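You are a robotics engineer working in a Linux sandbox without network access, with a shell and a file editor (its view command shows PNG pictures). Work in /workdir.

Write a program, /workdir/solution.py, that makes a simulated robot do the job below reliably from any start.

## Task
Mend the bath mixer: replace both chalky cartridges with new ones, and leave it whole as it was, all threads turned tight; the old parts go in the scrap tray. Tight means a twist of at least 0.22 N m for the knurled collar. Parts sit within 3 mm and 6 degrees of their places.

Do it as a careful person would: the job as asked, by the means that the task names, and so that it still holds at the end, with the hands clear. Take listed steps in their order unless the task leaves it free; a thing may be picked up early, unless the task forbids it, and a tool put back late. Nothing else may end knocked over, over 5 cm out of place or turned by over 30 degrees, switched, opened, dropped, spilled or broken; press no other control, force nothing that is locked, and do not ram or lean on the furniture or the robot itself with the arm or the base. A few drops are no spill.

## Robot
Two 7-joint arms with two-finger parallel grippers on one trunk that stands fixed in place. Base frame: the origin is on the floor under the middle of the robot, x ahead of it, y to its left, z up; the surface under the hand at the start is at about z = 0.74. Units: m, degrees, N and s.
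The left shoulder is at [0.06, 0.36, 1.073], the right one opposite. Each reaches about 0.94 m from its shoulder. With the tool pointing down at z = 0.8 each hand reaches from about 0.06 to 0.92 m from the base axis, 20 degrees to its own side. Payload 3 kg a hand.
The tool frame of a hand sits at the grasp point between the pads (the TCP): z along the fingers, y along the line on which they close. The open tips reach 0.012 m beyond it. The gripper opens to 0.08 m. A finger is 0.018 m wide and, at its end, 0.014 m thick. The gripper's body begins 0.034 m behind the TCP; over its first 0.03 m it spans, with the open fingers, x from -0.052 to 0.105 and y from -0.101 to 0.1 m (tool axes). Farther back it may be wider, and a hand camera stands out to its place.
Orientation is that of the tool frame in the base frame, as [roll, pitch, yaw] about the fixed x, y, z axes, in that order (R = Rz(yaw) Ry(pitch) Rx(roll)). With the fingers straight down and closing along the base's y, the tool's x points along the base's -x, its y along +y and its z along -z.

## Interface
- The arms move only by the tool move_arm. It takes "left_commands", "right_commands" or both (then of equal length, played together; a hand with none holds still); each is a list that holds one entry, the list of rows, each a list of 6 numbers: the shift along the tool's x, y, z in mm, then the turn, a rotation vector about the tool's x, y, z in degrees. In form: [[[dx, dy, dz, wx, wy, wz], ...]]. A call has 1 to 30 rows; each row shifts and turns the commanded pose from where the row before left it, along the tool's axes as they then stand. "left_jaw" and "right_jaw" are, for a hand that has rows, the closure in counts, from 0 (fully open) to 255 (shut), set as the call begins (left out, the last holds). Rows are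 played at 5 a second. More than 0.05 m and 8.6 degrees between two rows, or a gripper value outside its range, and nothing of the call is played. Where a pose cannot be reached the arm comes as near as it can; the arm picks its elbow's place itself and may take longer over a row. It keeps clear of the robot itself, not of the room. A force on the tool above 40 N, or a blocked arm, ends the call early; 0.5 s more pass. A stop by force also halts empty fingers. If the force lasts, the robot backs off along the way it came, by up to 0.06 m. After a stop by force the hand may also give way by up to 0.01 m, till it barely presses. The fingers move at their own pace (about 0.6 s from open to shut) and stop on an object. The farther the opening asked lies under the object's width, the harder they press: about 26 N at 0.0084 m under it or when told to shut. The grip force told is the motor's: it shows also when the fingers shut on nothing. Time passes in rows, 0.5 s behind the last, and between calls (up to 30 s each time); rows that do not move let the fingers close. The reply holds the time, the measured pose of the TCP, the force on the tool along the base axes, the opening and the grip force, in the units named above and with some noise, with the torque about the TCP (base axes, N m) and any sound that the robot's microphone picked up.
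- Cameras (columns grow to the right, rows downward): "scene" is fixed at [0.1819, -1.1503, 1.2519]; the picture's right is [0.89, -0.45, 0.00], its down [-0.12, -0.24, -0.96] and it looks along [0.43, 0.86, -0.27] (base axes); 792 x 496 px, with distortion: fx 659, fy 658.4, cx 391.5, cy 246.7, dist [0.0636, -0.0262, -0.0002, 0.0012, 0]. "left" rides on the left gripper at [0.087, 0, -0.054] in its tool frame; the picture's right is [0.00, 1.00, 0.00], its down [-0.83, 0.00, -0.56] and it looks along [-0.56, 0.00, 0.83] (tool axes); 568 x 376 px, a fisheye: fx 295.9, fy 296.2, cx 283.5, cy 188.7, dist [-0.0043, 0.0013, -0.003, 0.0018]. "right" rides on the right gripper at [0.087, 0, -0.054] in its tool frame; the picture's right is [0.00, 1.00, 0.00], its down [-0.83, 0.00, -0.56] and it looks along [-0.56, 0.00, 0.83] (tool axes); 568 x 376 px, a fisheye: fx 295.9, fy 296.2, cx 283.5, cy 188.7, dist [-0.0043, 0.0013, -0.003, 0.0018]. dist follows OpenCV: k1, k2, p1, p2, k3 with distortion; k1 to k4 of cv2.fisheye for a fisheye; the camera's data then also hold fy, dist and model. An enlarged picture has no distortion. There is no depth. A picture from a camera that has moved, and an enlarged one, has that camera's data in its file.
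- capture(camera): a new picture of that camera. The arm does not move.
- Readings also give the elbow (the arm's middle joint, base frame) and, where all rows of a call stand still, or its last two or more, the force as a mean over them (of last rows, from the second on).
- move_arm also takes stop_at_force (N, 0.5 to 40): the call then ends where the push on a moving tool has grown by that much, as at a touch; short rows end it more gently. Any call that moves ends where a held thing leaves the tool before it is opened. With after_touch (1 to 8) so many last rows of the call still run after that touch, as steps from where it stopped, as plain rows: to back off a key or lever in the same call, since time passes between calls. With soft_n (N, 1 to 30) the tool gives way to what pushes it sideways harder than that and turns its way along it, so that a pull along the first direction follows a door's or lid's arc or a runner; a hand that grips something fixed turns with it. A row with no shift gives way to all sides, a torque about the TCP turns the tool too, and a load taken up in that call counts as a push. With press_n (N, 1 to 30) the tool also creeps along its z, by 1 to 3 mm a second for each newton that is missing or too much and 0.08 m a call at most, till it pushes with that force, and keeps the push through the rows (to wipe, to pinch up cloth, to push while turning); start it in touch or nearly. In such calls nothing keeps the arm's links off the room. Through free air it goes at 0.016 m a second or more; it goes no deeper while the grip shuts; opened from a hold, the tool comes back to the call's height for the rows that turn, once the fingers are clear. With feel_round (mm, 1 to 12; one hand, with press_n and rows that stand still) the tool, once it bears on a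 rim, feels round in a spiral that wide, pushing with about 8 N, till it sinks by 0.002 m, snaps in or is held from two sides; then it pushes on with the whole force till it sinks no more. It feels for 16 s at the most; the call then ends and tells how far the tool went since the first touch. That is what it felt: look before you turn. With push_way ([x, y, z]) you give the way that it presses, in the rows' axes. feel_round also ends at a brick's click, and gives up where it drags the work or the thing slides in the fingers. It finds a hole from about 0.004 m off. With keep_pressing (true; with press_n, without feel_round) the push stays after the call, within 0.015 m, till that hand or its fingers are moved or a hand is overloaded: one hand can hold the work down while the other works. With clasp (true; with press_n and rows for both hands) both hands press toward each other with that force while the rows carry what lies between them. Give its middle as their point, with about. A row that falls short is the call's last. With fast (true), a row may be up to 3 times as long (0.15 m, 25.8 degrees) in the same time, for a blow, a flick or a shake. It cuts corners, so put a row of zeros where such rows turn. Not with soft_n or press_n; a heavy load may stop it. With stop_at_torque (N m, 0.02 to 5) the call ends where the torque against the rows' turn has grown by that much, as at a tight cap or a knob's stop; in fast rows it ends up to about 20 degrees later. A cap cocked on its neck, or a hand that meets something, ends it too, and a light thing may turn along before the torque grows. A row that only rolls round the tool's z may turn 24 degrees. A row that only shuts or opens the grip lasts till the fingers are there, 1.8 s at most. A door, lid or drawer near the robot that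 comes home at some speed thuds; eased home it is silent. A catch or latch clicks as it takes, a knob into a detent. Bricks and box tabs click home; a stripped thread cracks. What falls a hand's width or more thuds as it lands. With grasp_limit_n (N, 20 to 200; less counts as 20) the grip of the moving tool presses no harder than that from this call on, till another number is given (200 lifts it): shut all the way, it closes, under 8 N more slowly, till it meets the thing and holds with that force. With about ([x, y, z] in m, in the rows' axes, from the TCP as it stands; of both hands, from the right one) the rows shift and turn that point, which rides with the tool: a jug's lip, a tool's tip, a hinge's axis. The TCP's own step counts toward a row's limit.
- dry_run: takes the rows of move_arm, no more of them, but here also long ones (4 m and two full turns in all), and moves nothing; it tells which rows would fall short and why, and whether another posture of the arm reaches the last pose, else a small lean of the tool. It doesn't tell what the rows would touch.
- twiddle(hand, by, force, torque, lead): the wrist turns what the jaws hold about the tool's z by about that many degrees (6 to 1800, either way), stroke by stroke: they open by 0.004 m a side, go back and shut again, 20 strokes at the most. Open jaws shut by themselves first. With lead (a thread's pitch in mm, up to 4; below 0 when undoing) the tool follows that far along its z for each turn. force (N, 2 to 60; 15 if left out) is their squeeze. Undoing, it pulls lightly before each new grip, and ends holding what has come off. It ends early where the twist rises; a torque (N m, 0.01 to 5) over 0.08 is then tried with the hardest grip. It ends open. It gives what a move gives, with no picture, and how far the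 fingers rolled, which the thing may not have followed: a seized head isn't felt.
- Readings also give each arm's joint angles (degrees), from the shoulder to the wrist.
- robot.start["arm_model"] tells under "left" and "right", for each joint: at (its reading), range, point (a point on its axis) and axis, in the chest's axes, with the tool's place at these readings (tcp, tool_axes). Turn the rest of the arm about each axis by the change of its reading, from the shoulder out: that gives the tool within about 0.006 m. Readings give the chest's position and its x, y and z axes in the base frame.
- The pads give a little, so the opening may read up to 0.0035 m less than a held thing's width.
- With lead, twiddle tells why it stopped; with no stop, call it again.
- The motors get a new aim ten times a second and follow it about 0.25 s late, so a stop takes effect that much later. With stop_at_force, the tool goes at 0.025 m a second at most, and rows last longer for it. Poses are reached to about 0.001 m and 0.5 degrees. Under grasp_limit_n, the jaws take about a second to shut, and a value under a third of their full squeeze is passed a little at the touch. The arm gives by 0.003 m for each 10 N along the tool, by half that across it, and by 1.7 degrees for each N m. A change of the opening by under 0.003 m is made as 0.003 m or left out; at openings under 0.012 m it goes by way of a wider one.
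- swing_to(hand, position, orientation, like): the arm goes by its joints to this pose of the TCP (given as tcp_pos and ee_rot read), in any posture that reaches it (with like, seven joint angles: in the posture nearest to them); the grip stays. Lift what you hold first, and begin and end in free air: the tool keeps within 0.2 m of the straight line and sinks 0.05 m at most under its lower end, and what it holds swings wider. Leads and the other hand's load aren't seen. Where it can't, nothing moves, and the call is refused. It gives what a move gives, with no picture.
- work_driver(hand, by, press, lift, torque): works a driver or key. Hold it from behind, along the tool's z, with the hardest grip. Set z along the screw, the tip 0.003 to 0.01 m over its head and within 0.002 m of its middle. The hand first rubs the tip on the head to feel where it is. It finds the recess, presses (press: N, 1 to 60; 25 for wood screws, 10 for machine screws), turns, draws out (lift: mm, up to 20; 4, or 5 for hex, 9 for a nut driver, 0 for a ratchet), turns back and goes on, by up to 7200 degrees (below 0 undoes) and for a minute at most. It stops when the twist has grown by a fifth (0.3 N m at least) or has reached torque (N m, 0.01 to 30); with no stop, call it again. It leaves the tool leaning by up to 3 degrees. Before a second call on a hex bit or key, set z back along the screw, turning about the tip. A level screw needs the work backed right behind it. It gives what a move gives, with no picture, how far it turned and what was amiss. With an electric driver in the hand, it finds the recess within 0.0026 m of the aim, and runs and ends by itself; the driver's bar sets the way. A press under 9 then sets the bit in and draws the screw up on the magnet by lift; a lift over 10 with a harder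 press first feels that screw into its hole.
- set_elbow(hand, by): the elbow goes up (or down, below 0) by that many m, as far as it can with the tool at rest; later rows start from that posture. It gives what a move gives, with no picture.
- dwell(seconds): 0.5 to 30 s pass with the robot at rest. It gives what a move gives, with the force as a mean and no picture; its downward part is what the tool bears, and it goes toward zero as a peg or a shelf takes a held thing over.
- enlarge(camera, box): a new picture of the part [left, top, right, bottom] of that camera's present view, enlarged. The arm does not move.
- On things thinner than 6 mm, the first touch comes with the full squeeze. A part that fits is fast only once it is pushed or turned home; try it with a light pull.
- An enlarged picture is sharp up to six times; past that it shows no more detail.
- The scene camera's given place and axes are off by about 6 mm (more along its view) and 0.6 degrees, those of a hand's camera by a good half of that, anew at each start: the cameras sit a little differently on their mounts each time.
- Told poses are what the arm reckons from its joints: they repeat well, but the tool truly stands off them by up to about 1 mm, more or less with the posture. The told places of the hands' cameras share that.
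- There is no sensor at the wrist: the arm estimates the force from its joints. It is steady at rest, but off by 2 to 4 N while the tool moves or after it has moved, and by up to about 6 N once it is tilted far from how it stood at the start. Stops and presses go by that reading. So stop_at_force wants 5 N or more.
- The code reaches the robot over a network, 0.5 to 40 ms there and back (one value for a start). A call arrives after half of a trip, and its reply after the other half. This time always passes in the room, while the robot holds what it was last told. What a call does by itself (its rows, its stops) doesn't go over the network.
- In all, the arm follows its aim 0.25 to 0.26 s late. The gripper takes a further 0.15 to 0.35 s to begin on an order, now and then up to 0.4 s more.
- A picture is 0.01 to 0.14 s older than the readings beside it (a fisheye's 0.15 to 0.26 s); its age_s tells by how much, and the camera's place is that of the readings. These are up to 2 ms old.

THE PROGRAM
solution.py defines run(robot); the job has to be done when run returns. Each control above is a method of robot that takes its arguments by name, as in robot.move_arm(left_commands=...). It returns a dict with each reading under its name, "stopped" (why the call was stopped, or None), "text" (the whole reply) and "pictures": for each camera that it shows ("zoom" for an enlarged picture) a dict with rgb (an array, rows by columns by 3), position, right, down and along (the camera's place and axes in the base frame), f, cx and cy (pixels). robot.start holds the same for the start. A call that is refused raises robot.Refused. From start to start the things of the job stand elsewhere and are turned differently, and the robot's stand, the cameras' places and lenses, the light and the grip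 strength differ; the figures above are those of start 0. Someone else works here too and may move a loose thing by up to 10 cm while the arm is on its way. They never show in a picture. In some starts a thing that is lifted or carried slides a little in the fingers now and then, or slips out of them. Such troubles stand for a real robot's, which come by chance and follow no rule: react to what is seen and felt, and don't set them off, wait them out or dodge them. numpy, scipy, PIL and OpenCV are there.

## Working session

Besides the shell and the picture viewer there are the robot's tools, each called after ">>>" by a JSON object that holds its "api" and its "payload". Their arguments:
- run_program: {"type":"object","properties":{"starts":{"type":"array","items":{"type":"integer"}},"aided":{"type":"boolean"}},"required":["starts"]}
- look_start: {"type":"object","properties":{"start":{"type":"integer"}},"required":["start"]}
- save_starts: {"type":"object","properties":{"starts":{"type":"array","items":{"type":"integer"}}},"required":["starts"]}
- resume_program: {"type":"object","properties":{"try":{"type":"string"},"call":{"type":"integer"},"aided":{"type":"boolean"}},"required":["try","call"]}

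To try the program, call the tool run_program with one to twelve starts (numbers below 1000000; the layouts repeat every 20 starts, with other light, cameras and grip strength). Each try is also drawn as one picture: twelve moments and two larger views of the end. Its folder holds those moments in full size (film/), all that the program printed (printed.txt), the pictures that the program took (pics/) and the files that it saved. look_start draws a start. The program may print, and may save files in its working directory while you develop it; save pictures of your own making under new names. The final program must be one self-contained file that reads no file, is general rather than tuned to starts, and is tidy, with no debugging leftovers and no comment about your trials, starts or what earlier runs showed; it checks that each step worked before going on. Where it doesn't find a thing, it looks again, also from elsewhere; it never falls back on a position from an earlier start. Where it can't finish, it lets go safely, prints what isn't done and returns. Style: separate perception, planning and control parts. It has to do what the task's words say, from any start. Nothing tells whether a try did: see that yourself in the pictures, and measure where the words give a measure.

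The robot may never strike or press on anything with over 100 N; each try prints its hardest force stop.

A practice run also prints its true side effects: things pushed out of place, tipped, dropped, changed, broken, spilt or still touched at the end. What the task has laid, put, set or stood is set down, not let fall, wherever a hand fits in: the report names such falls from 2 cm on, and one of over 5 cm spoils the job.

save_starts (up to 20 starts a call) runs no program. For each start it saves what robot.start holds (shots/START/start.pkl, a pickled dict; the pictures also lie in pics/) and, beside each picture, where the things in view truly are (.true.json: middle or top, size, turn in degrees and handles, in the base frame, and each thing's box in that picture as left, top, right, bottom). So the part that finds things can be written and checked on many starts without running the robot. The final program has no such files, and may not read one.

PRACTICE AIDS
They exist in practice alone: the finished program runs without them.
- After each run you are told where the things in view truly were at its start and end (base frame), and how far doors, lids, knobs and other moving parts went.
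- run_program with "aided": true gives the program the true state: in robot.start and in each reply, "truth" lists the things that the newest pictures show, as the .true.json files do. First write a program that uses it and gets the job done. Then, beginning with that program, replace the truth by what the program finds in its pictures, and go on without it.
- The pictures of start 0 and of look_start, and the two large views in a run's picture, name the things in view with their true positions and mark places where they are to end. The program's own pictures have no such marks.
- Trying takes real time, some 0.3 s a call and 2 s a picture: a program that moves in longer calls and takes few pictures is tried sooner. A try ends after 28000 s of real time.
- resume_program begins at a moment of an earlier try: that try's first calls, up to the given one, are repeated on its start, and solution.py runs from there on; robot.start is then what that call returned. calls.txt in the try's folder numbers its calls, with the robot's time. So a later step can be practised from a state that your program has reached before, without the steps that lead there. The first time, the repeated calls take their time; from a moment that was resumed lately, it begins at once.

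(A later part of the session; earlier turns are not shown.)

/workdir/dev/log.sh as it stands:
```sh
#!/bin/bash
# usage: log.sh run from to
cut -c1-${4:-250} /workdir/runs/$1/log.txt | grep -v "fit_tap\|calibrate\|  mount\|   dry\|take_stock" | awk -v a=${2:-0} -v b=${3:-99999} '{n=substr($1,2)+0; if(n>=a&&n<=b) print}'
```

View /workdir/tmp/a.png

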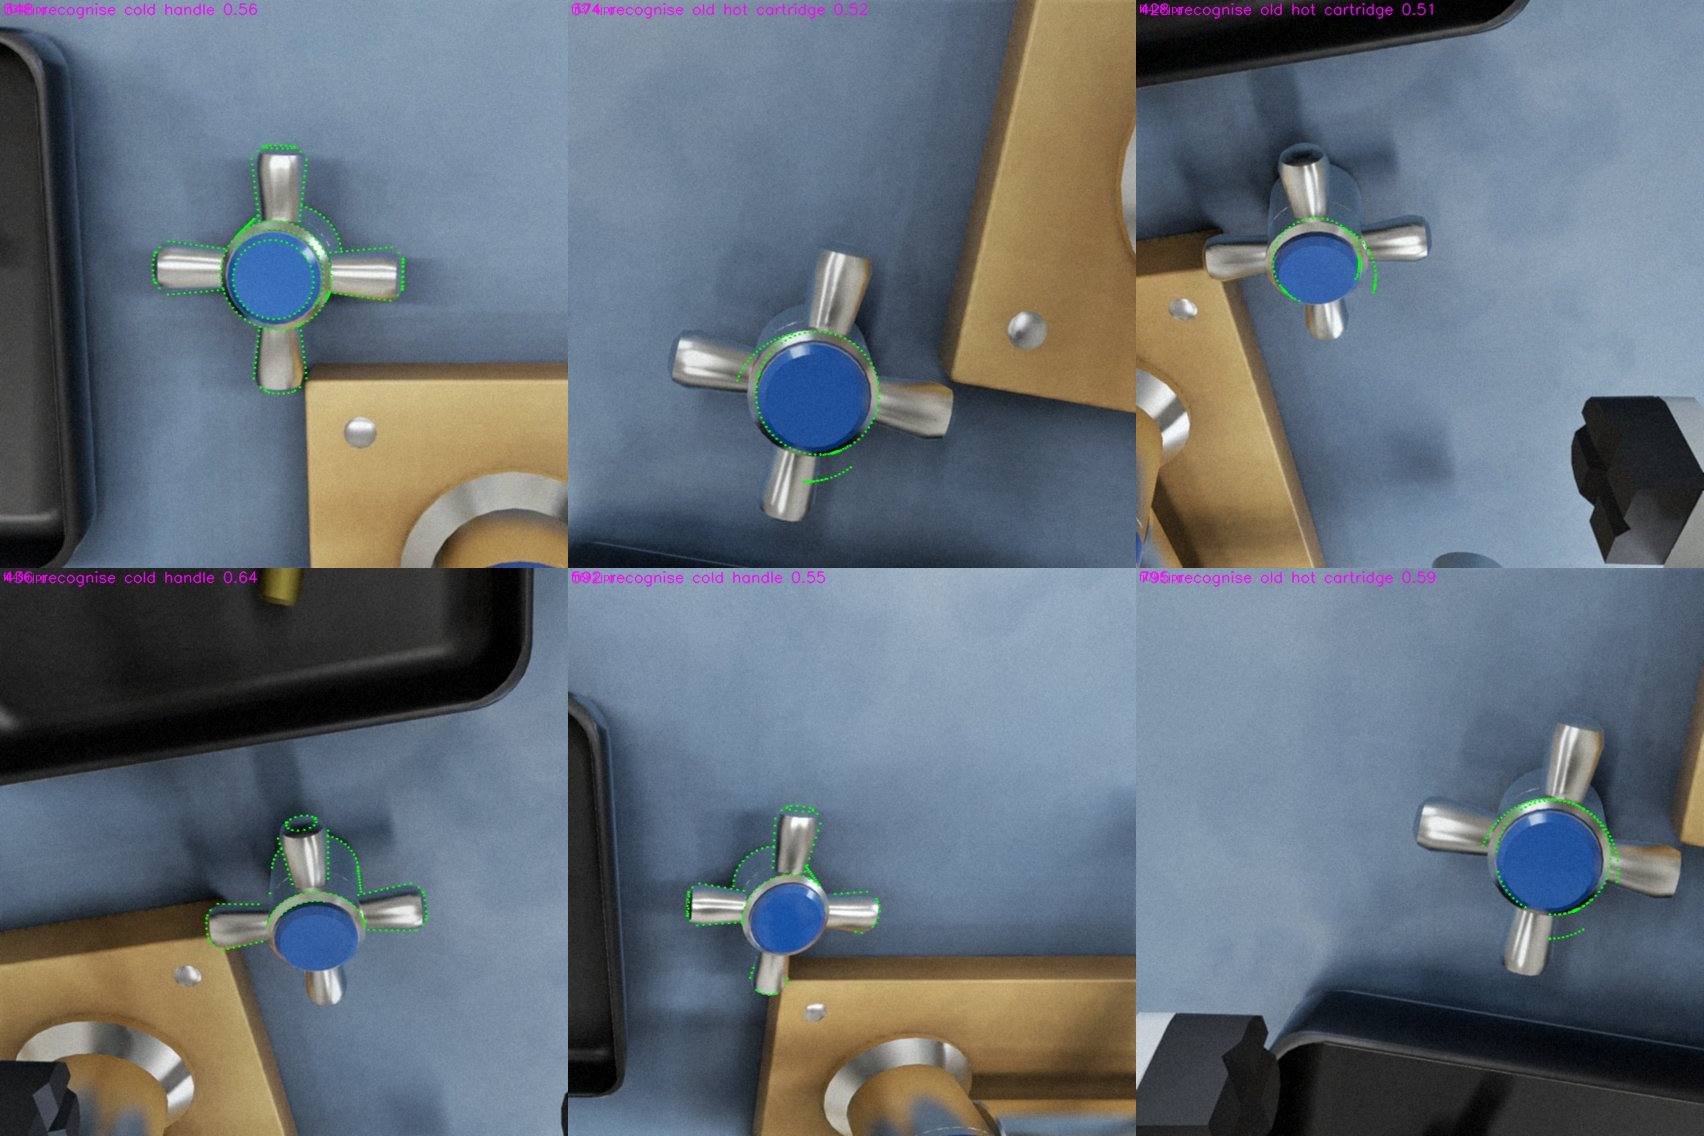

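```bash
cd /workdir && dev/log.sh 038_start64 716 830 230 | awk '!/recognise/ || /sup 0.[5-9]/' | head -70
```

```text
[716 t1573] DROP hot handle [0.5256 0.2105 0.7781]
[718 t1576] PRINT Trying again, as the hot handle slipped out.
[718 t1576] find_again ['hot handle']
[724 t1582]   fit195 recognise hot handle sup 0.58 [0.5401 0.1771 0.7482] tilt 62.3 yaw -4 moved [-2.5  2.2 -2.9] err [ 0.4 -1.5 -2.2] 6.6s
[724 t1582]   fit196 recognise hot handle sup 0.58 [0.5403 0.177  0.7475] tilt 62.3 yaw -4 moved [ 0.2 -0.1 -0.6] err [ 0.6 -1.6 -2.8] 0.6s
[726 t1582]    lost ['hot handle'] strays [array([ 0.2784, -0.258 ]), array([0.2718, 0.3474]), array([ 0.2801, -0.0917]), array([0.2818, 0.4927]), array([0.5445, 0.1623])] leaflet True
[731 t1600]   fit202 recognise hot handle sup 0.50 [0.5399 0.1779 0.7493] tilt 62.1 yaw -7 moved [-3.6  0.4 -1.7] err [ 0.2 -0.7 -0.9] 6.2s
[731 t1600]   fit203 recognise hot handle sup 0.53 [0.5396 0.1778 0.749 ] tilt 62.3 yaw -2 moved [-0.2 -0.1 -0.3] err [ 0.1 -0.7 -1.3] 0.5s
[731 t1600]    lost [] strays [array([ 0.2784, -0.258 ]), array([0.2718, 0.3474]), array([ 0.2801, -0.0917]), array([0.2818, 0.4927])] leaflet True
[731 t1600] plan ['hot handle']
[732 t1600]    -> left [0.5462 0.1614 0.7609] yaw -67 lean 30 0.02 0.055 None
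[732 t1600] pick ['hot handle']
[736 t1614]    lost [] strays [array([ 0.2784, -0.258 ]), array([0.2818, 0.4927]), array([0.2931, 0.1439])] leaflet True
[738 t1617]   fit204 check hot handle sup 0.56 [0.5394 0.1777 0.7492] tilt 62.3 yaw -3 moved [-0.2 -0.1 -2.4] err [-0.2 -0.9 -1.2] 1.0s
[738 t1617]   fit205 check hot handle sup 0.56 [0.5395 0.1777 0.749 ] tilt 62.3 yaw -3 moved [ 0.  -0.  -0.1] err [-0.2 -0.9 -1.3] 0.7s
[740 t1623]    move_arm left {'stop_at_force': 9} p [0.5463, 0.1607, 0.7606] [-179.8, -29.6, 111.5] F [1.3, 1.8, -1.2] T [0.15, -0.02, 0.02] w 0.0557 g 0.0  []
[742 t1627] PRINT Trying again, as the fingers missed the hot handle.
[742 t1627] plan ['hot handle']
[743 t1627]    -> left [0.5459 0.1612 0.7607] yaw -68 lean 30 0.02 0.055 None
[743 t1627] pick ['hot handle']
[745 t1632]    lost [] strays [array([ 0.2784, -0.258 ]), array([0.2818, 0.4927]), array([0.2931, 0.1471])] leaflet True
[747 t1635]   fit206 check hot handle sup 0.56 [0.5417 0.1706 0.7494] tilt 61.1 yaw -4 moved [ 2.2 -7.  -2. ] err [-0.1 -1.9 -0.6] 1.2s
[747 t1635]   fit207 check hot handle sup 0.56 [0.5417 0.1706 0.7493] tilt 61.1 yaw -4 moved [ 0.  -0.1 -0.1] err [-0.1 -1.9 -0.8] 0.7s
[749 t1641]    move_arm left {'stop_at_force': 9} p [0.5488, 0.1542, 0.7612] [179.7, -29.8, 111.8] F [1.5, 1.3, -0.7] T [0.08, 0.1, -0.04] w 0.056 g 0.1  []
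[753 t1647] PRINT Trying again, as the fingers missed the hot handle.
[753 t1647] plan ['hot handle']
[754 t1647]    -> left [0.548  0.1542 0.7606] yaw -69 lean 30 0.02 0.055 None
[754 t1647] pick ['hot handle']
[756 t1653]    lost [] strays [array([ 0.2784, -0.258 ]), array([0.2818, 0.4927]), array([0.2935, 0.14  ])] leaflet True
[758 t1656]   fit208 check hot handle sup 0.56 [0.5435 0.1632 0.7489] tilt 61.2 yaw -3 moved [ 1.7 -7.4 -2. ] err [-0.1 -1.2 -1.1] 1.2s
[758 t1656]   fit209 check hot handle sup 0.56 [0.5435 0.1632 0.7488] tilt 61.2 yaw -3 moved [ 0.  -0.  -0.1] err [-0.1 -1.2 -1.2] 0.8s
[760 t1662]    move_arm left {'stop_at_force': 9} p [0.5494, 0.147, 0.761] [180.0, -30.1, 112.7] F [0.9, 2.6, 0.0] T [0.04, 0.0, -0.04] w 0.0557 g 0.0  []
[763 t1667] PRINT Trying again, as the fingers missed the hot handle.
[763 t1667] plan ['hot handle']
[764 t1667]    -> left [0.5501 0.1469 0.7606] yaw -67 lean 30 0.02 0.055 None
[764 t1667] pick ['hot handle']
[766 t1673]    lost [] strays [array([ 0.2784, -0.258 ]), array([0.2818, 0.4927]), array([0.2938, 0.128 ])] leaflet True
[768 t1676]   fit210 check hot handle sup 0.50 [0.5466 0.1562 0.7493] tilt 62.4 yaw -2 moved [ 3.2 -7.  -1.7] err [-0.8 -1.3 -1.1] 1.2s
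[768 t1676]   fit211 check hot handle sup 0.50 [0.5467 0.1561 0.7491] tilt 62.4 yaw -2 moved [ 0.  -0.  -0.1] err [-0.7 -1.4 -1.2] 0.8s
[770 t1682]    move_arm left {'stop_at_force': 9} p [0.553, 0.1396, 0.7613] [179.7, -30.1, 113.4] F [1.4, 2.7, 0.7] T [-0.14, 0.03, -0.04] w 0.056 g 0.0  []
[773 t1685]   fit212 check_grip hot handle sup 0.18 [0.5453 0.1541 0.7686] tilt 60.4 yaw -4 moved [-1.1 -1.9 -2.7] err [-2.2 -1.2 -3.3] 0.6s
[773 t1685]   fit213 check_grip hot handle sup 0.24 [0.5481 0.1515 0.76  ] tilt 56.8 yaw -5 moved [ 1.3 -3.4 -9.5] err [  0.4  -3.2 -11. ] 1.2s
[773 t1685] lay_down ['left', 'hot handle']
[778 t1698]    move_arm left {'stop_at_force': 6} p [0.4835, 0.2184, 0.7607] [179.7, -30.1, 173.4] F [1.1, 1.5, 0.5] T [0.0, -0.16, 0.05] w 0.0302 g 31.9 STOP ['stopped in row 25 (left hand): force']
[779 t1699] release ['left', 'hot handle']
[783 t1703]   fit214 check hot handle sup 0.50 [0.4791 0.225  0.7493] tilt 61.5 yaw 47 moved [13.1  0.3 -2.7] err [ 0.9 -1.4 -0.8] 1.1s
[783 t1703]   fit215 check hot handle sup 0.51 [0.4792 0.2249 0.7491] tilt 61.2 yaw 47 moved [ 0.1 -0.1 -0.2] err [ 1.  -1.4 -0.9] 0.7s
[783 t1703] plan ['hot handle']
[784 t1703]    -> left [0.4959 0.2197 0.7606] yaw -17 lean 50 0.02 0.055 None
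[784 t1703] pick ['hot handle']
[788 t1710]    lost [] strays [array([ 0.2784, -0.258 ]), array([0.2885, 0.2124])] leaflet True
[790 t1713]   fit216 check hot handle sup 0.59 [0.4784 0.2251 0.7495] tilt 61.2 yaw 47 moved [-0.8  0.2 -1.5] err [ 0.2 -1.2 -0.6] 1.1s
[790 t1713]   fit217 check hot handle sup 0.59 [0.4784 0.2251 0.7493] tilt 61.2 yaw 47 moved [ 0.  -0.  -0.1] err [ 0.2 -1.2 -0.7] 0.7s
[792 t1719]    move_arm left {'stop_at_force': 9} p [0.4954, 0.2195, 0.7609] [-179.5, -50.0, 162.3] F [1.7, 1.0, -2.2] T [0.18, -0.03, 0.06] w 0.056 g 0.0  []
[795 t1723]   fit218 check_grip hot handle sup 0.63 [0.4779 0.2245 0.7702] tilt 58.3 yaw 44 moved [-0.6 -0.3 -1.3] err [ 0.3 -0.7 -0.1] 0.7s
[796 t1723] fit_on ['left', 'hot handle', 'hot tap']
[798 t1726]    move_arm left {} p [0.5626, 0.1981, 0.8032] [-173.5, -33.5, 152.9] F [0.1, 1.9, -3.4] T [0.08, 0.06, -0.04] w 0.0 g 17.0 STOP ['stopped in row 6 (left hand): the held thing left the tool; the commanded pose is now t
[798 t1726] DROP hot handle [0.5487 0.202  0.7873]
[800 t1729] PRINT Trying again, as the hot handle slipped out.
[800 t1729] find_again ['hot handle']
[807 t1735]   fit223 recognise hot handle sup 0.58 [0.3738 0.2399 0.7396] tilt 0.2 yaw 37 moved [ 2.1 -1.5 -0.4] err [-1.2  0.9 -0.9] 0.8s
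[807 t1735]    lost ['hot handle'] strays [array([ 0.2784, -0.258 ]), array([0.2885, 0.2124]), array([0.375 , 0.2401])] leaflet True
[812 t1760]   fit226 recognise hot handle sup 0.51 [0.3747 0.2391 0.739 ] tilt 0.2 yaw 38 moved [-3.4  0.9 -1. ] err [-0.2  0.1 -1.5] 0.9s
[813 t1760]    lost [] strays [array([ 0.2784, -0.258 ]), array([0.2805, 0.243 ])] leaflet True
[813 t1760] plan ['hot handle']
[814 t1760]    -> left [0.3747 0.2391 0.76  ] yaw -7 lean 6 0.02 0.055 None
[814 t1760] pick ['hot handle']
[819 t1780]    lost [] strays [array([ 0.2784, -0.258 ]), array([0.2795, 0.2393])] leaflet True
[821 t1791]   fit233 check hot handle sup 0.60 [0.3749 0.2392 0.7399] tilt 0.2 yaw 37 moved [ 0.1  0.1 -0.1] err [-0.2  0.2 -0.6] 1.2s
[823 t1796]    move_arm left {'stop_at_force': 9} p [0.3748, 0.2397, 0.7593] [-179.6, -5.8, 172.0] F [0.8, 1.4, 0.4] T [-0.02, -0.01, 0.0] w 0.056 g 0.0  []
```

```bash
cd /workdir && wc -l src/*.py && cat src/00_head.py src/10_geometry.py src/15_shapes.py
```

```text
    30 src/00_head.py
   214 src/10_geometry.py
   108 src/15_shapes.py
   256 src/20_view.py
   503 src/30_world.py
   403 src/40_planning.py
   136 src/50_control.py
   563 src/60_job.py
  2213 total
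"""Mend the bath mixer: swap both chalky cartridges for new ones.

The robot takes off the handles and the collars and parks them on the table, pulls the old cartridges
for the scrap tray, and builds the taps up again in the leaflet's order: cartridges, collars, handles.

Things are found by fitting their shapes to the edges in the hand cameras' pictures, and each part is
looked at before it is taken, in the fingers, and after it is let go.  A part that has slipped or has
been moved is sought again; one that has fallen over is stood up, if need be with the other hand's help.

The file has five parts: geometry, perception, planning, control and the job itself.
Lengths are in metres unless a name or a comment says mm; angles are in degrees.
"""
import contextlib
import functools
import heapq
import itertools
from dataclasses import dataclass

import cv2
import numpy as np
from scipy.optimize import least_squares
from scipy.spatial.transform import Rotation

MM = 0.001
UP = np.array([0.0, 0.0, 1.0])


class Trouble(Exception):
    """A step did not work out."""


# ======================================================================================================
# Geometry: poses, solids, and the shapes of the things
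# ======================================================================================================

def pose(position=(0, 0, 0), rotation=np.eye(3)):
    matrix = np.eye(4)
    matrix[:3, :3], matrix[:3, 3] = rotation, position
    return matrix


def turn(axis, degrees):
    return Rotation.from_euler(axis, degrees, degrees=True).as_matrix()


def turn_by(rotation_vector):
    return Rotation.from_rotvec(rotation_vector, degrees=True).as_matrix()


def apply(matrix, points):
    return np.asarray(points) @ matrix[:3, :3].T + matrix[:3, 3]


def inverse(matrix):
    return pose(-matrix[:3, :3].T @ matrix[:3, 3], matrix[:3, :3].T)


def shifted(matrix, offset):
    return pose(matrix[:3, 3] + offset, matrix[:3, :3])


def lifted(matrix, height):
    return shifted(matrix, UP * height)


def spun(matrix, degrees):
    """The pose turned about its own z axis."""
    return matrix @ pose(rotation=turn("z", degrees))


def swivelled(matrix, point, degrees, axis=UP):
    """The pose turned about a line through a point."""
    return pose(point, turn_by(axis * degrees)) @ shifted(matrix, -point)


def backed(tool, distance):
    """The pose drawn back along its own z axis."""
    return tool @ pose(-UP * distance)


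def turn_onto(start, end):
    """The least turn that takes one direction into another."""
    return Rotation.align_vectors([end], [start])[0].as_matrix()


def nudge(step):
    """A small motion, given as three shifts in mm and a rotation vector."""
    return pose(np.asarray(step[:3]) * MM, turn_by(step[3:]))


def unit(vectors):
    return vectors / (np.linalg.norm(vectors, axis=-1, keepdims=True) + 1e-12)


def wrap(degrees, period=360.0):
    return (degrees + period / 2) % period - period / 2


def heading(vector):
    return float(np.degrees(np.arctan2(vector[1], vector[0])))


def angle_between(a, b):
    return float(np.degrees(np.arctan2(np.linalg.norm(np.cross(a, b)), np.dot(a, b))))


def level_distance(a, b):
    return float(np.linalg.norm(np.subtract(a[:2], b[:2])))


def lattice(*axes):
    return np.stack(np.meshgrid(*axes, indexing="ij"), -1).reshape(-1, len(axes))


class Lathe:
    """A solid turned about its z axis.  Outside and bore are lists of (radius, height) in mm."""

    def __init__(self, outside, bore=(), place=np.eye(4), rims=None, flanks=True):
        self.outside = np.array(outside, float) * MM
        self.bore = np.array(bore, float).reshape(-1, 2) * MM
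        self.place, self.flanks = place, flanks
        self.rims = np.vstack([self.outside, self.bore]) if rims is None else np.reshape(rims, (-1, 2)) * MM

    @staticmethod
    def _radius_at(profile, height):
        rising = profile[:, 1] + 1e-7 * np.arange(len(profile))
        return np.interp(height, rising, profile[:, 0], left=-1.0, right=-1.0)

    def contains(self, points, skin):
        local = apply(inverse(self.place), points)
        radius, height = np.hypot(local[..., 0], local[..., 1]), local[..., 2]
        inside = np.ones(radius.shape, bool)
        for level in (height - skin, height + skin):
            inside &= radius < self._radius_at(self.outside, level) - skin
            if len(self.bore):
                inside &= radius > self._radius_at(self.bore, level) + skin
        return inside

    def distance(self, points):
        """Distance to the stack of cylinders that encloses the solid."""
        local = apply(inverse(self.place), points)
        radius, height = np.hypot(local[..., 0], local[..., 1]), local[..., 2]
        nearest = np.full(radius.shape, np.inf)
        for (r0, h0), (r1, h1) in zip(self.outside, self.outside[1:]):
            if h1 > h0:
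                across, along = radius - max(r0, r1), np.maximum(h0 - height, height - h1)
                outside = np.hypot(np.maximum(across, 0), np.maximum(along, 0))
                nearest = np.minimum(nearest, outside + np.minimum(np.maximum(across, along), 0))
        return nearest

    def edges(self, eye, spacing):
        """Points and tangents along the rims, and along the flanks as seen from the eye."""
        points, tangents = [np.zeros((0, 3))], [np.zeros((0, 3))]
        for radius, height in self.rims:
            angles = np.linspace(0, 2 * np.pi, max(8, int(2 * np.pi * radius / spacing)), endpoint=False)
            points.append(np.c_[radius * np.cos(angles), radius * np.sin(angles), np.full(len(angles), height)])
            tangents.append(np.c_[-np.sin(angles), np.cos(angles), np.zeros(len(angles))])
        eye = apply(inverse(self.place), eye)
        for (r0, h0), (r1, h1) in zip(self.outside, self.outside[1:]):
            if not self.flanks or h1 - h0 < 2 * MM:
                continue
            grazing = (r0 + (r1 - r0) / (h1 - h0) * (eye[2] - h0)) / (np.hypot(eye[0], eye[1]) + 1e-9)
            if abs(grazing) >= 1:
                continue
            count = max(1, int((h1 - h0) / spacing))
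            share = ((np.arange(count) + 0.5) / count)[:, None]
            for side in (1, -1):
                angle = np.arctan2(eye[1], eye[0]) + side * np.arccos(grazing)
                low, high = (np.array([r * np.cos(angle), r * np.sin(angle), h]) for r, h in ((r0, h0), (r1, h1)))
                points.append(low + share * (high - low))
                tangents.append(np.tile(unit(high - low), (count, 1)))
        return apply(self.place, np.vstack(points)), np.vstack(tangents) @ self.place[:3, :3].T

    @functools.cache
    def skins(self, spacing):
        """Points on the outside, in one array for each solid."""
        rings = []
        for start, end in zip(self.outside, self.outside[1:]):
            for radius, height in np.linspace(start, end, 2 + int(np.linalg.norm(end - start) / spacing)):
                angles = np.linspace(0, 2 * np.pi, max(8, int(2 * np.pi * radius / spacing)), endpoint=False)
                rings.append(np.c_[radius * np.cos(angles), radius * np.sin(angles), np.full(len(angles), height)])
        return [apply(self.place, np.unique(np.vstack(rings), axis=0))]


class Box:
    """A box between two corners, given in mm, with its upright edges rounded by `corner` mm."""

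    def __init__(self, low, high, place=np.eye(4), corner=0.0):
        low, high = np.array(low) * MM, np.array(high) * MM
        self.half, self.corner = (high - low) / 2, corner * MM
        self.place = place @ pose((low + high) / 2)

    def distance(self, points):
        gap = np.abs(apply(inverse(self.place), points)) - self.half + [self.corner, self.corner, 0]
        across = (np.hypot(np.maximum(gap[..., 0], 0), np.maximum(gap[..., 1], 0))
                  + np.minimum(np.maximum(gap[..., 0], gap[..., 1]), 0) - self.corner)
        along = gap[..., 2]
        return np.hypot(np.maximum(across, 0), np.maximum(along, 0)) + np.minimum(np.maximum(across, along), 0)

    def contains(self, points, skin):
        return self.distance(points) < -skin

    def edges(self, eye, spacing):
        """Points and tangents along the straight edges of the top and the bottom."""
        points, tangents = [], []
        for along, side, level in itertools.product((0, 1), (-1, 1), (-1, 1)):
            length = self.half[along] - self.corner
            line = np.tile(self.half * [side, side, level], (max(2, int(2 * length / spacing)), 1))
            line[:, along] = np.linspace(-length, length, len(line) + 2)[1:-1]
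            points.append(line)
            tangents.append(np.tile(np.eye(3)[along], (len(line), 1)))
        return apply(self.place, np.vstack(points)), np.vstack(tangents) @ self.place[:3, :3].T

    @functools.cache
    def skins(self, spacing):
        grid = lattice(*(np.linspace(-half, half, 2 + int(2 * half / spacing)) for half in self.half))
        return [apply(self.place, grid[np.isclose(np.abs(grid), self.half).any(axis=1)])]


@dataclass
class Body:
    """Solids, or other bodies, at a pose."""
    solids: tuple
    place: np.ndarray

    def contains(self, points, skin):
        local = apply(inverse(self.place), points)
        return np.any([solid.contains(local, skin) for solid in self.solids], axis=0)

    def distance(self, points):
        local = apply(inverse(self.place), points)
        return np.min([solid.distance(local) for solid in self.solids], axis=0)

    def skins(self, spacing):
        return [apply(self.place, skin) for solid in self.solids for skin in solid.skins(spacing)]

    def skin(self, spacing=5 * MM):
        return np.vstack(self.skins(spacing))

    def edges(self, eye, spacing):
        found = [solid.edges(apply(inverse(self.place), eye), spacing) for solid in self.solids]
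        points, tangents = (np.vstack(part) for part in zip(*found))
        return apply(self.place, points), tangents @ self.place[:3, :3].T


def rod(start, end, radius):
    """A round bar between two points, all in mm."""
    along = np.subtract(end, start)
    place = pose(np.array(start) * MM, turn_onto(UP, along))
    return Lathe([(radius, 0), (radius, np.linalg.norm(along))], place=place, rims=[])


# The loose parts have their origin in the middle of their underside.
CARTRIDGE = (Lathe([(9.5, 0), (9.5, 24), (13.5, 24), (13.5, 27.3), (12.9, 27.9), (9, 27.9), (9, 44.9), (8, 45.9),
                    (4, 45.9), (4, 63), (3, 64)],
                   rims=[(9.5, 0), (9.5, 3.5), (13.5, 24), (13.5, 27.3), (9, 27.9), (9, 44.9), (8, 45.9), (4, 45.9),
                         (4, 63), (3, 64)]),)
COLLAR = (Lathe([(19.35, 0), (20.1, 0.75), (20.1, 18), (19.1, 19)],
                [(16.7, 0), (15.5, 1.25), (15.5, 16), (10.6, 16), (9.4, 17.2), (9.4, 18.5), (9.9, 19)],
                rims=[(19.35, 0), (16.7, 0), (15.5, 1.25), (20.1, 0.75), (10.6, 16), (9.4, 17.2), (20.1, 18),
                      (19.1, 19), (9.9, 19)]),)
HANDLE = (Lathe([(12.5, 0), (12.5, 28.4), (11, 29.9), (11, 32), (9, 33)],
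                rims=[(5.65, 0), (12.5, 0), (12.5, 28.4), (11, 29.9), (9, 33)]),
          *(Lathe([(4.5, 11), (6.25, 26.4), (3.6, 28.5)], rims=[(3.6, 28.5)],
                  place=pose(UP * 21.9 * MM, turn("z", angle) @ turn("y", 90))) for angle in (0, 90, 180, 270)))

# The fixtures have their origin on the table.  The mixer's y axis points to the hot tap, its spout along -x.
PILLAR = (Lathe([(28.2, 20), (21.1, 26.1), (21.1, 67.6), (20.1, 68.6), (15.15, 68.6), (15.15, 82.9), (14.1, 84)],
                [(10.2, 60), (10.2, 82.75), (11.45, 84)],
                rims=[(28.2, 20), (21.1, 26.1), (21.2, 59.25), (21.2, 65.25), (20.1, 68.6), (15.15, 82.9), (14.1, 84),
                      (10.2, 82.75), (11.45, 84)]),)
BOARD = (Box((-50, -128, 0), (50, 128, 20)),)
PIPES = (rod((0, -56, 47), (0, 56, 47), 17), rod((-12, 0, 52), (-78, 0, 68), 10.5),
         rod((-76, 0, 69), (-102, 0, 60), 10.5), rod((-100, 0, 64), (-107, 0, 35), 10.5))
TAP_SPACING = 0.150
TRAY = (Box((-60, -65, 0), (60, 65, 25), corner=12),)
TRAY_FLOOR = 4 * MM
HOLLOW_TRAY = (Box((-60, -65, 0), (60, 65, 4)),
               *(Box((-60, y - 2, 0), (60, y + 2, 25)) for y in (-63, 63)),
               *(Box((x - 2, -65, 0), (x + 2, 65, 25)) for x in (-58, 58)))
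BLOCK = (Box((-55, -25, 0), (55, 25, 18)),)
LEAFLET = (Box((0, -210, -1), (298, 210, 0), place=pose(rotation=turn("y", -63))),)
LEAFLET_STAND = (Box((105, -210, 0), (195, 210, 190)),)

# Room for what is not made out: a thing on the table, and a part that hangs askew on a tap.
STRAY = (Lathe([(25, 0), (25, 65)]),)
PERCH = (Lathe([(20, 84), (55, 130), (25, 152)]),)

# The hand, in the tool frame; a finger has its pad in the plane y = 0.
FINGER = (Box((-9.5, 0, -10), (9.5, 14, 12)), Box((-10.5, 4, -22), (10.5, 21, -8)), Box((-11, 10, -36), (11, 27, -18)))
PALM = (Box((-21, -102, -58), (21, 102, -34)),)
WRIST = (Box((-26, -103, -72), (26, 103, -56)), Box((-33, -103, -135), (33, 103, -70)),
         Box((-53, -15, -78), (-20, 15, -45)), Box((77, -14, -85), (105, 14, -51)),
         rod((25, 0, -100), (88, 0, -68), 8), rod((0, 0, -100), (0, 0, -320), 55))
JOINT = (Lathe([(0, -75), (38, -65), (65, -38), (75, 0)]),)    # the lower half of a ball round the wrist's middle


def jaws(opening):
    return (*PALM, *(Body(FINGER, spun(np.eye(4), side) @ pose((0, opening / 2, 0))) for side in (0, 180)))


@dataclass(frozen=True)
class Grasp:
    """Where the fingers take a part."""
    height: float          # of the point on the part's axis that comes between the pads
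    width: float           # of the part there
    beyond: float = 0.0    # how far beyond the TCP that point lies


@dataclass(frozen=True, eq=False)
class Kind:
    """What is known of one kind of thing.  Heights are those of its underside."""
    solids: tuple
    height: float
    period: float = 0.0     # it looks the same again after this turn about its axis; 0 if it is round
    marks: tuple = ()       # solids whose outside shows its colour
    falls: tuple = ()       # the ways in which it may come to lie: a tilt, and a turn about its axis
    settles: tuple = ()     # tilts from which it surely sinks upright by itself
    grasps: tuple = ()      # the first is the one to fit it by
    low_grasps: tuple = ()  # further ones, for when it lies
    ends: tuple = ()        # the heights near its ends at which the fingers still get a hold of it
    entry: float = 0.0      # the height on a tap at which a narrow fit begins,
    rest: float = 0.0       # the one down to which it is pushed,
    seat: float = 0.0       # and the one at which it belongs
    push: float = 0.0       # in N

    def resting(self, position, yaw=0.0, tilt=0.0, spin=0.0):
        """Its pose with its middle straight over that point of a level surface, on which it rests."""
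        rotation = turn("z", yaw) @ turn("y", tilt) @ turn("z", spin)
        lowest = Body(self.solids, pose(rotation=rotation)).skin()[:, 2].min()
        return pose(position - rotation[:, 2] * [1, 1, 0] * self.height / 2 - UP * lowest, rotation)


CARTRIDGES = Kind(CARTRIDGE, 64 * MM,
                  marks=(Lathe([(9.6, 6), (9.6, 22)]), Lathe([(12.5, 28.1), (10, 28.1)]),
                         Lathe([(9.2, 30), (9.2, 44)]), Lathe([(7.5, 46.1), (5, 46.1)])),
                  falls=((81, 0), (90, 0), (104, 0)),
                  grasps=(Grasp(42.5 * MM, 18 * MM), Grasp(59.5 * MM, 8 * MM)),
                  low_grasps=(Grasp(12 * MM, 19 * MM),), ends=(2 * MM, 60 * MM),
                  entry=84 * MM, rest=60 * MM, seat=60 * MM, push=27)
COLLARS = Kind(COLLAR, 19 * MM,
               falls=((180, 0), (90, 0)), settles=(20, 35),
               grasps=(Grasp(13 * MM, 40 * MM, 7.5 * MM),),
               entry=90 * MM, rest=77.5 * MM, seat=71.5 * MM, push=7)
HANDLES = Kind(HANDLE, 33 * MM, period=90,
               marks=(Lathe([(2, 33.2), (7, 33.2)]),),
               falls=((180, 0), (155, 45), (62, 45), (53, 27), (53, 63), (49, 9), (49, 81)), settles=(15,),
               grasps=(Grasp(20 * MM, 31 * MM),),
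               entry=124 * MM, rest=106 * MM, seat=106 * MM, push=18)
PILLARS = Kind(PILLAR, 84 * MM)
TRAYS = Kind(TRAY, 25 * MM, period=180, marks=(Box((-40, -40, 25.2), (40, 40, 25.4)),))
BLOCKS = Kind(BLOCK, 18 * MM, period=180, marks=(Box((-50, -20, 18.2), (50, 20, 18.4)),))
```

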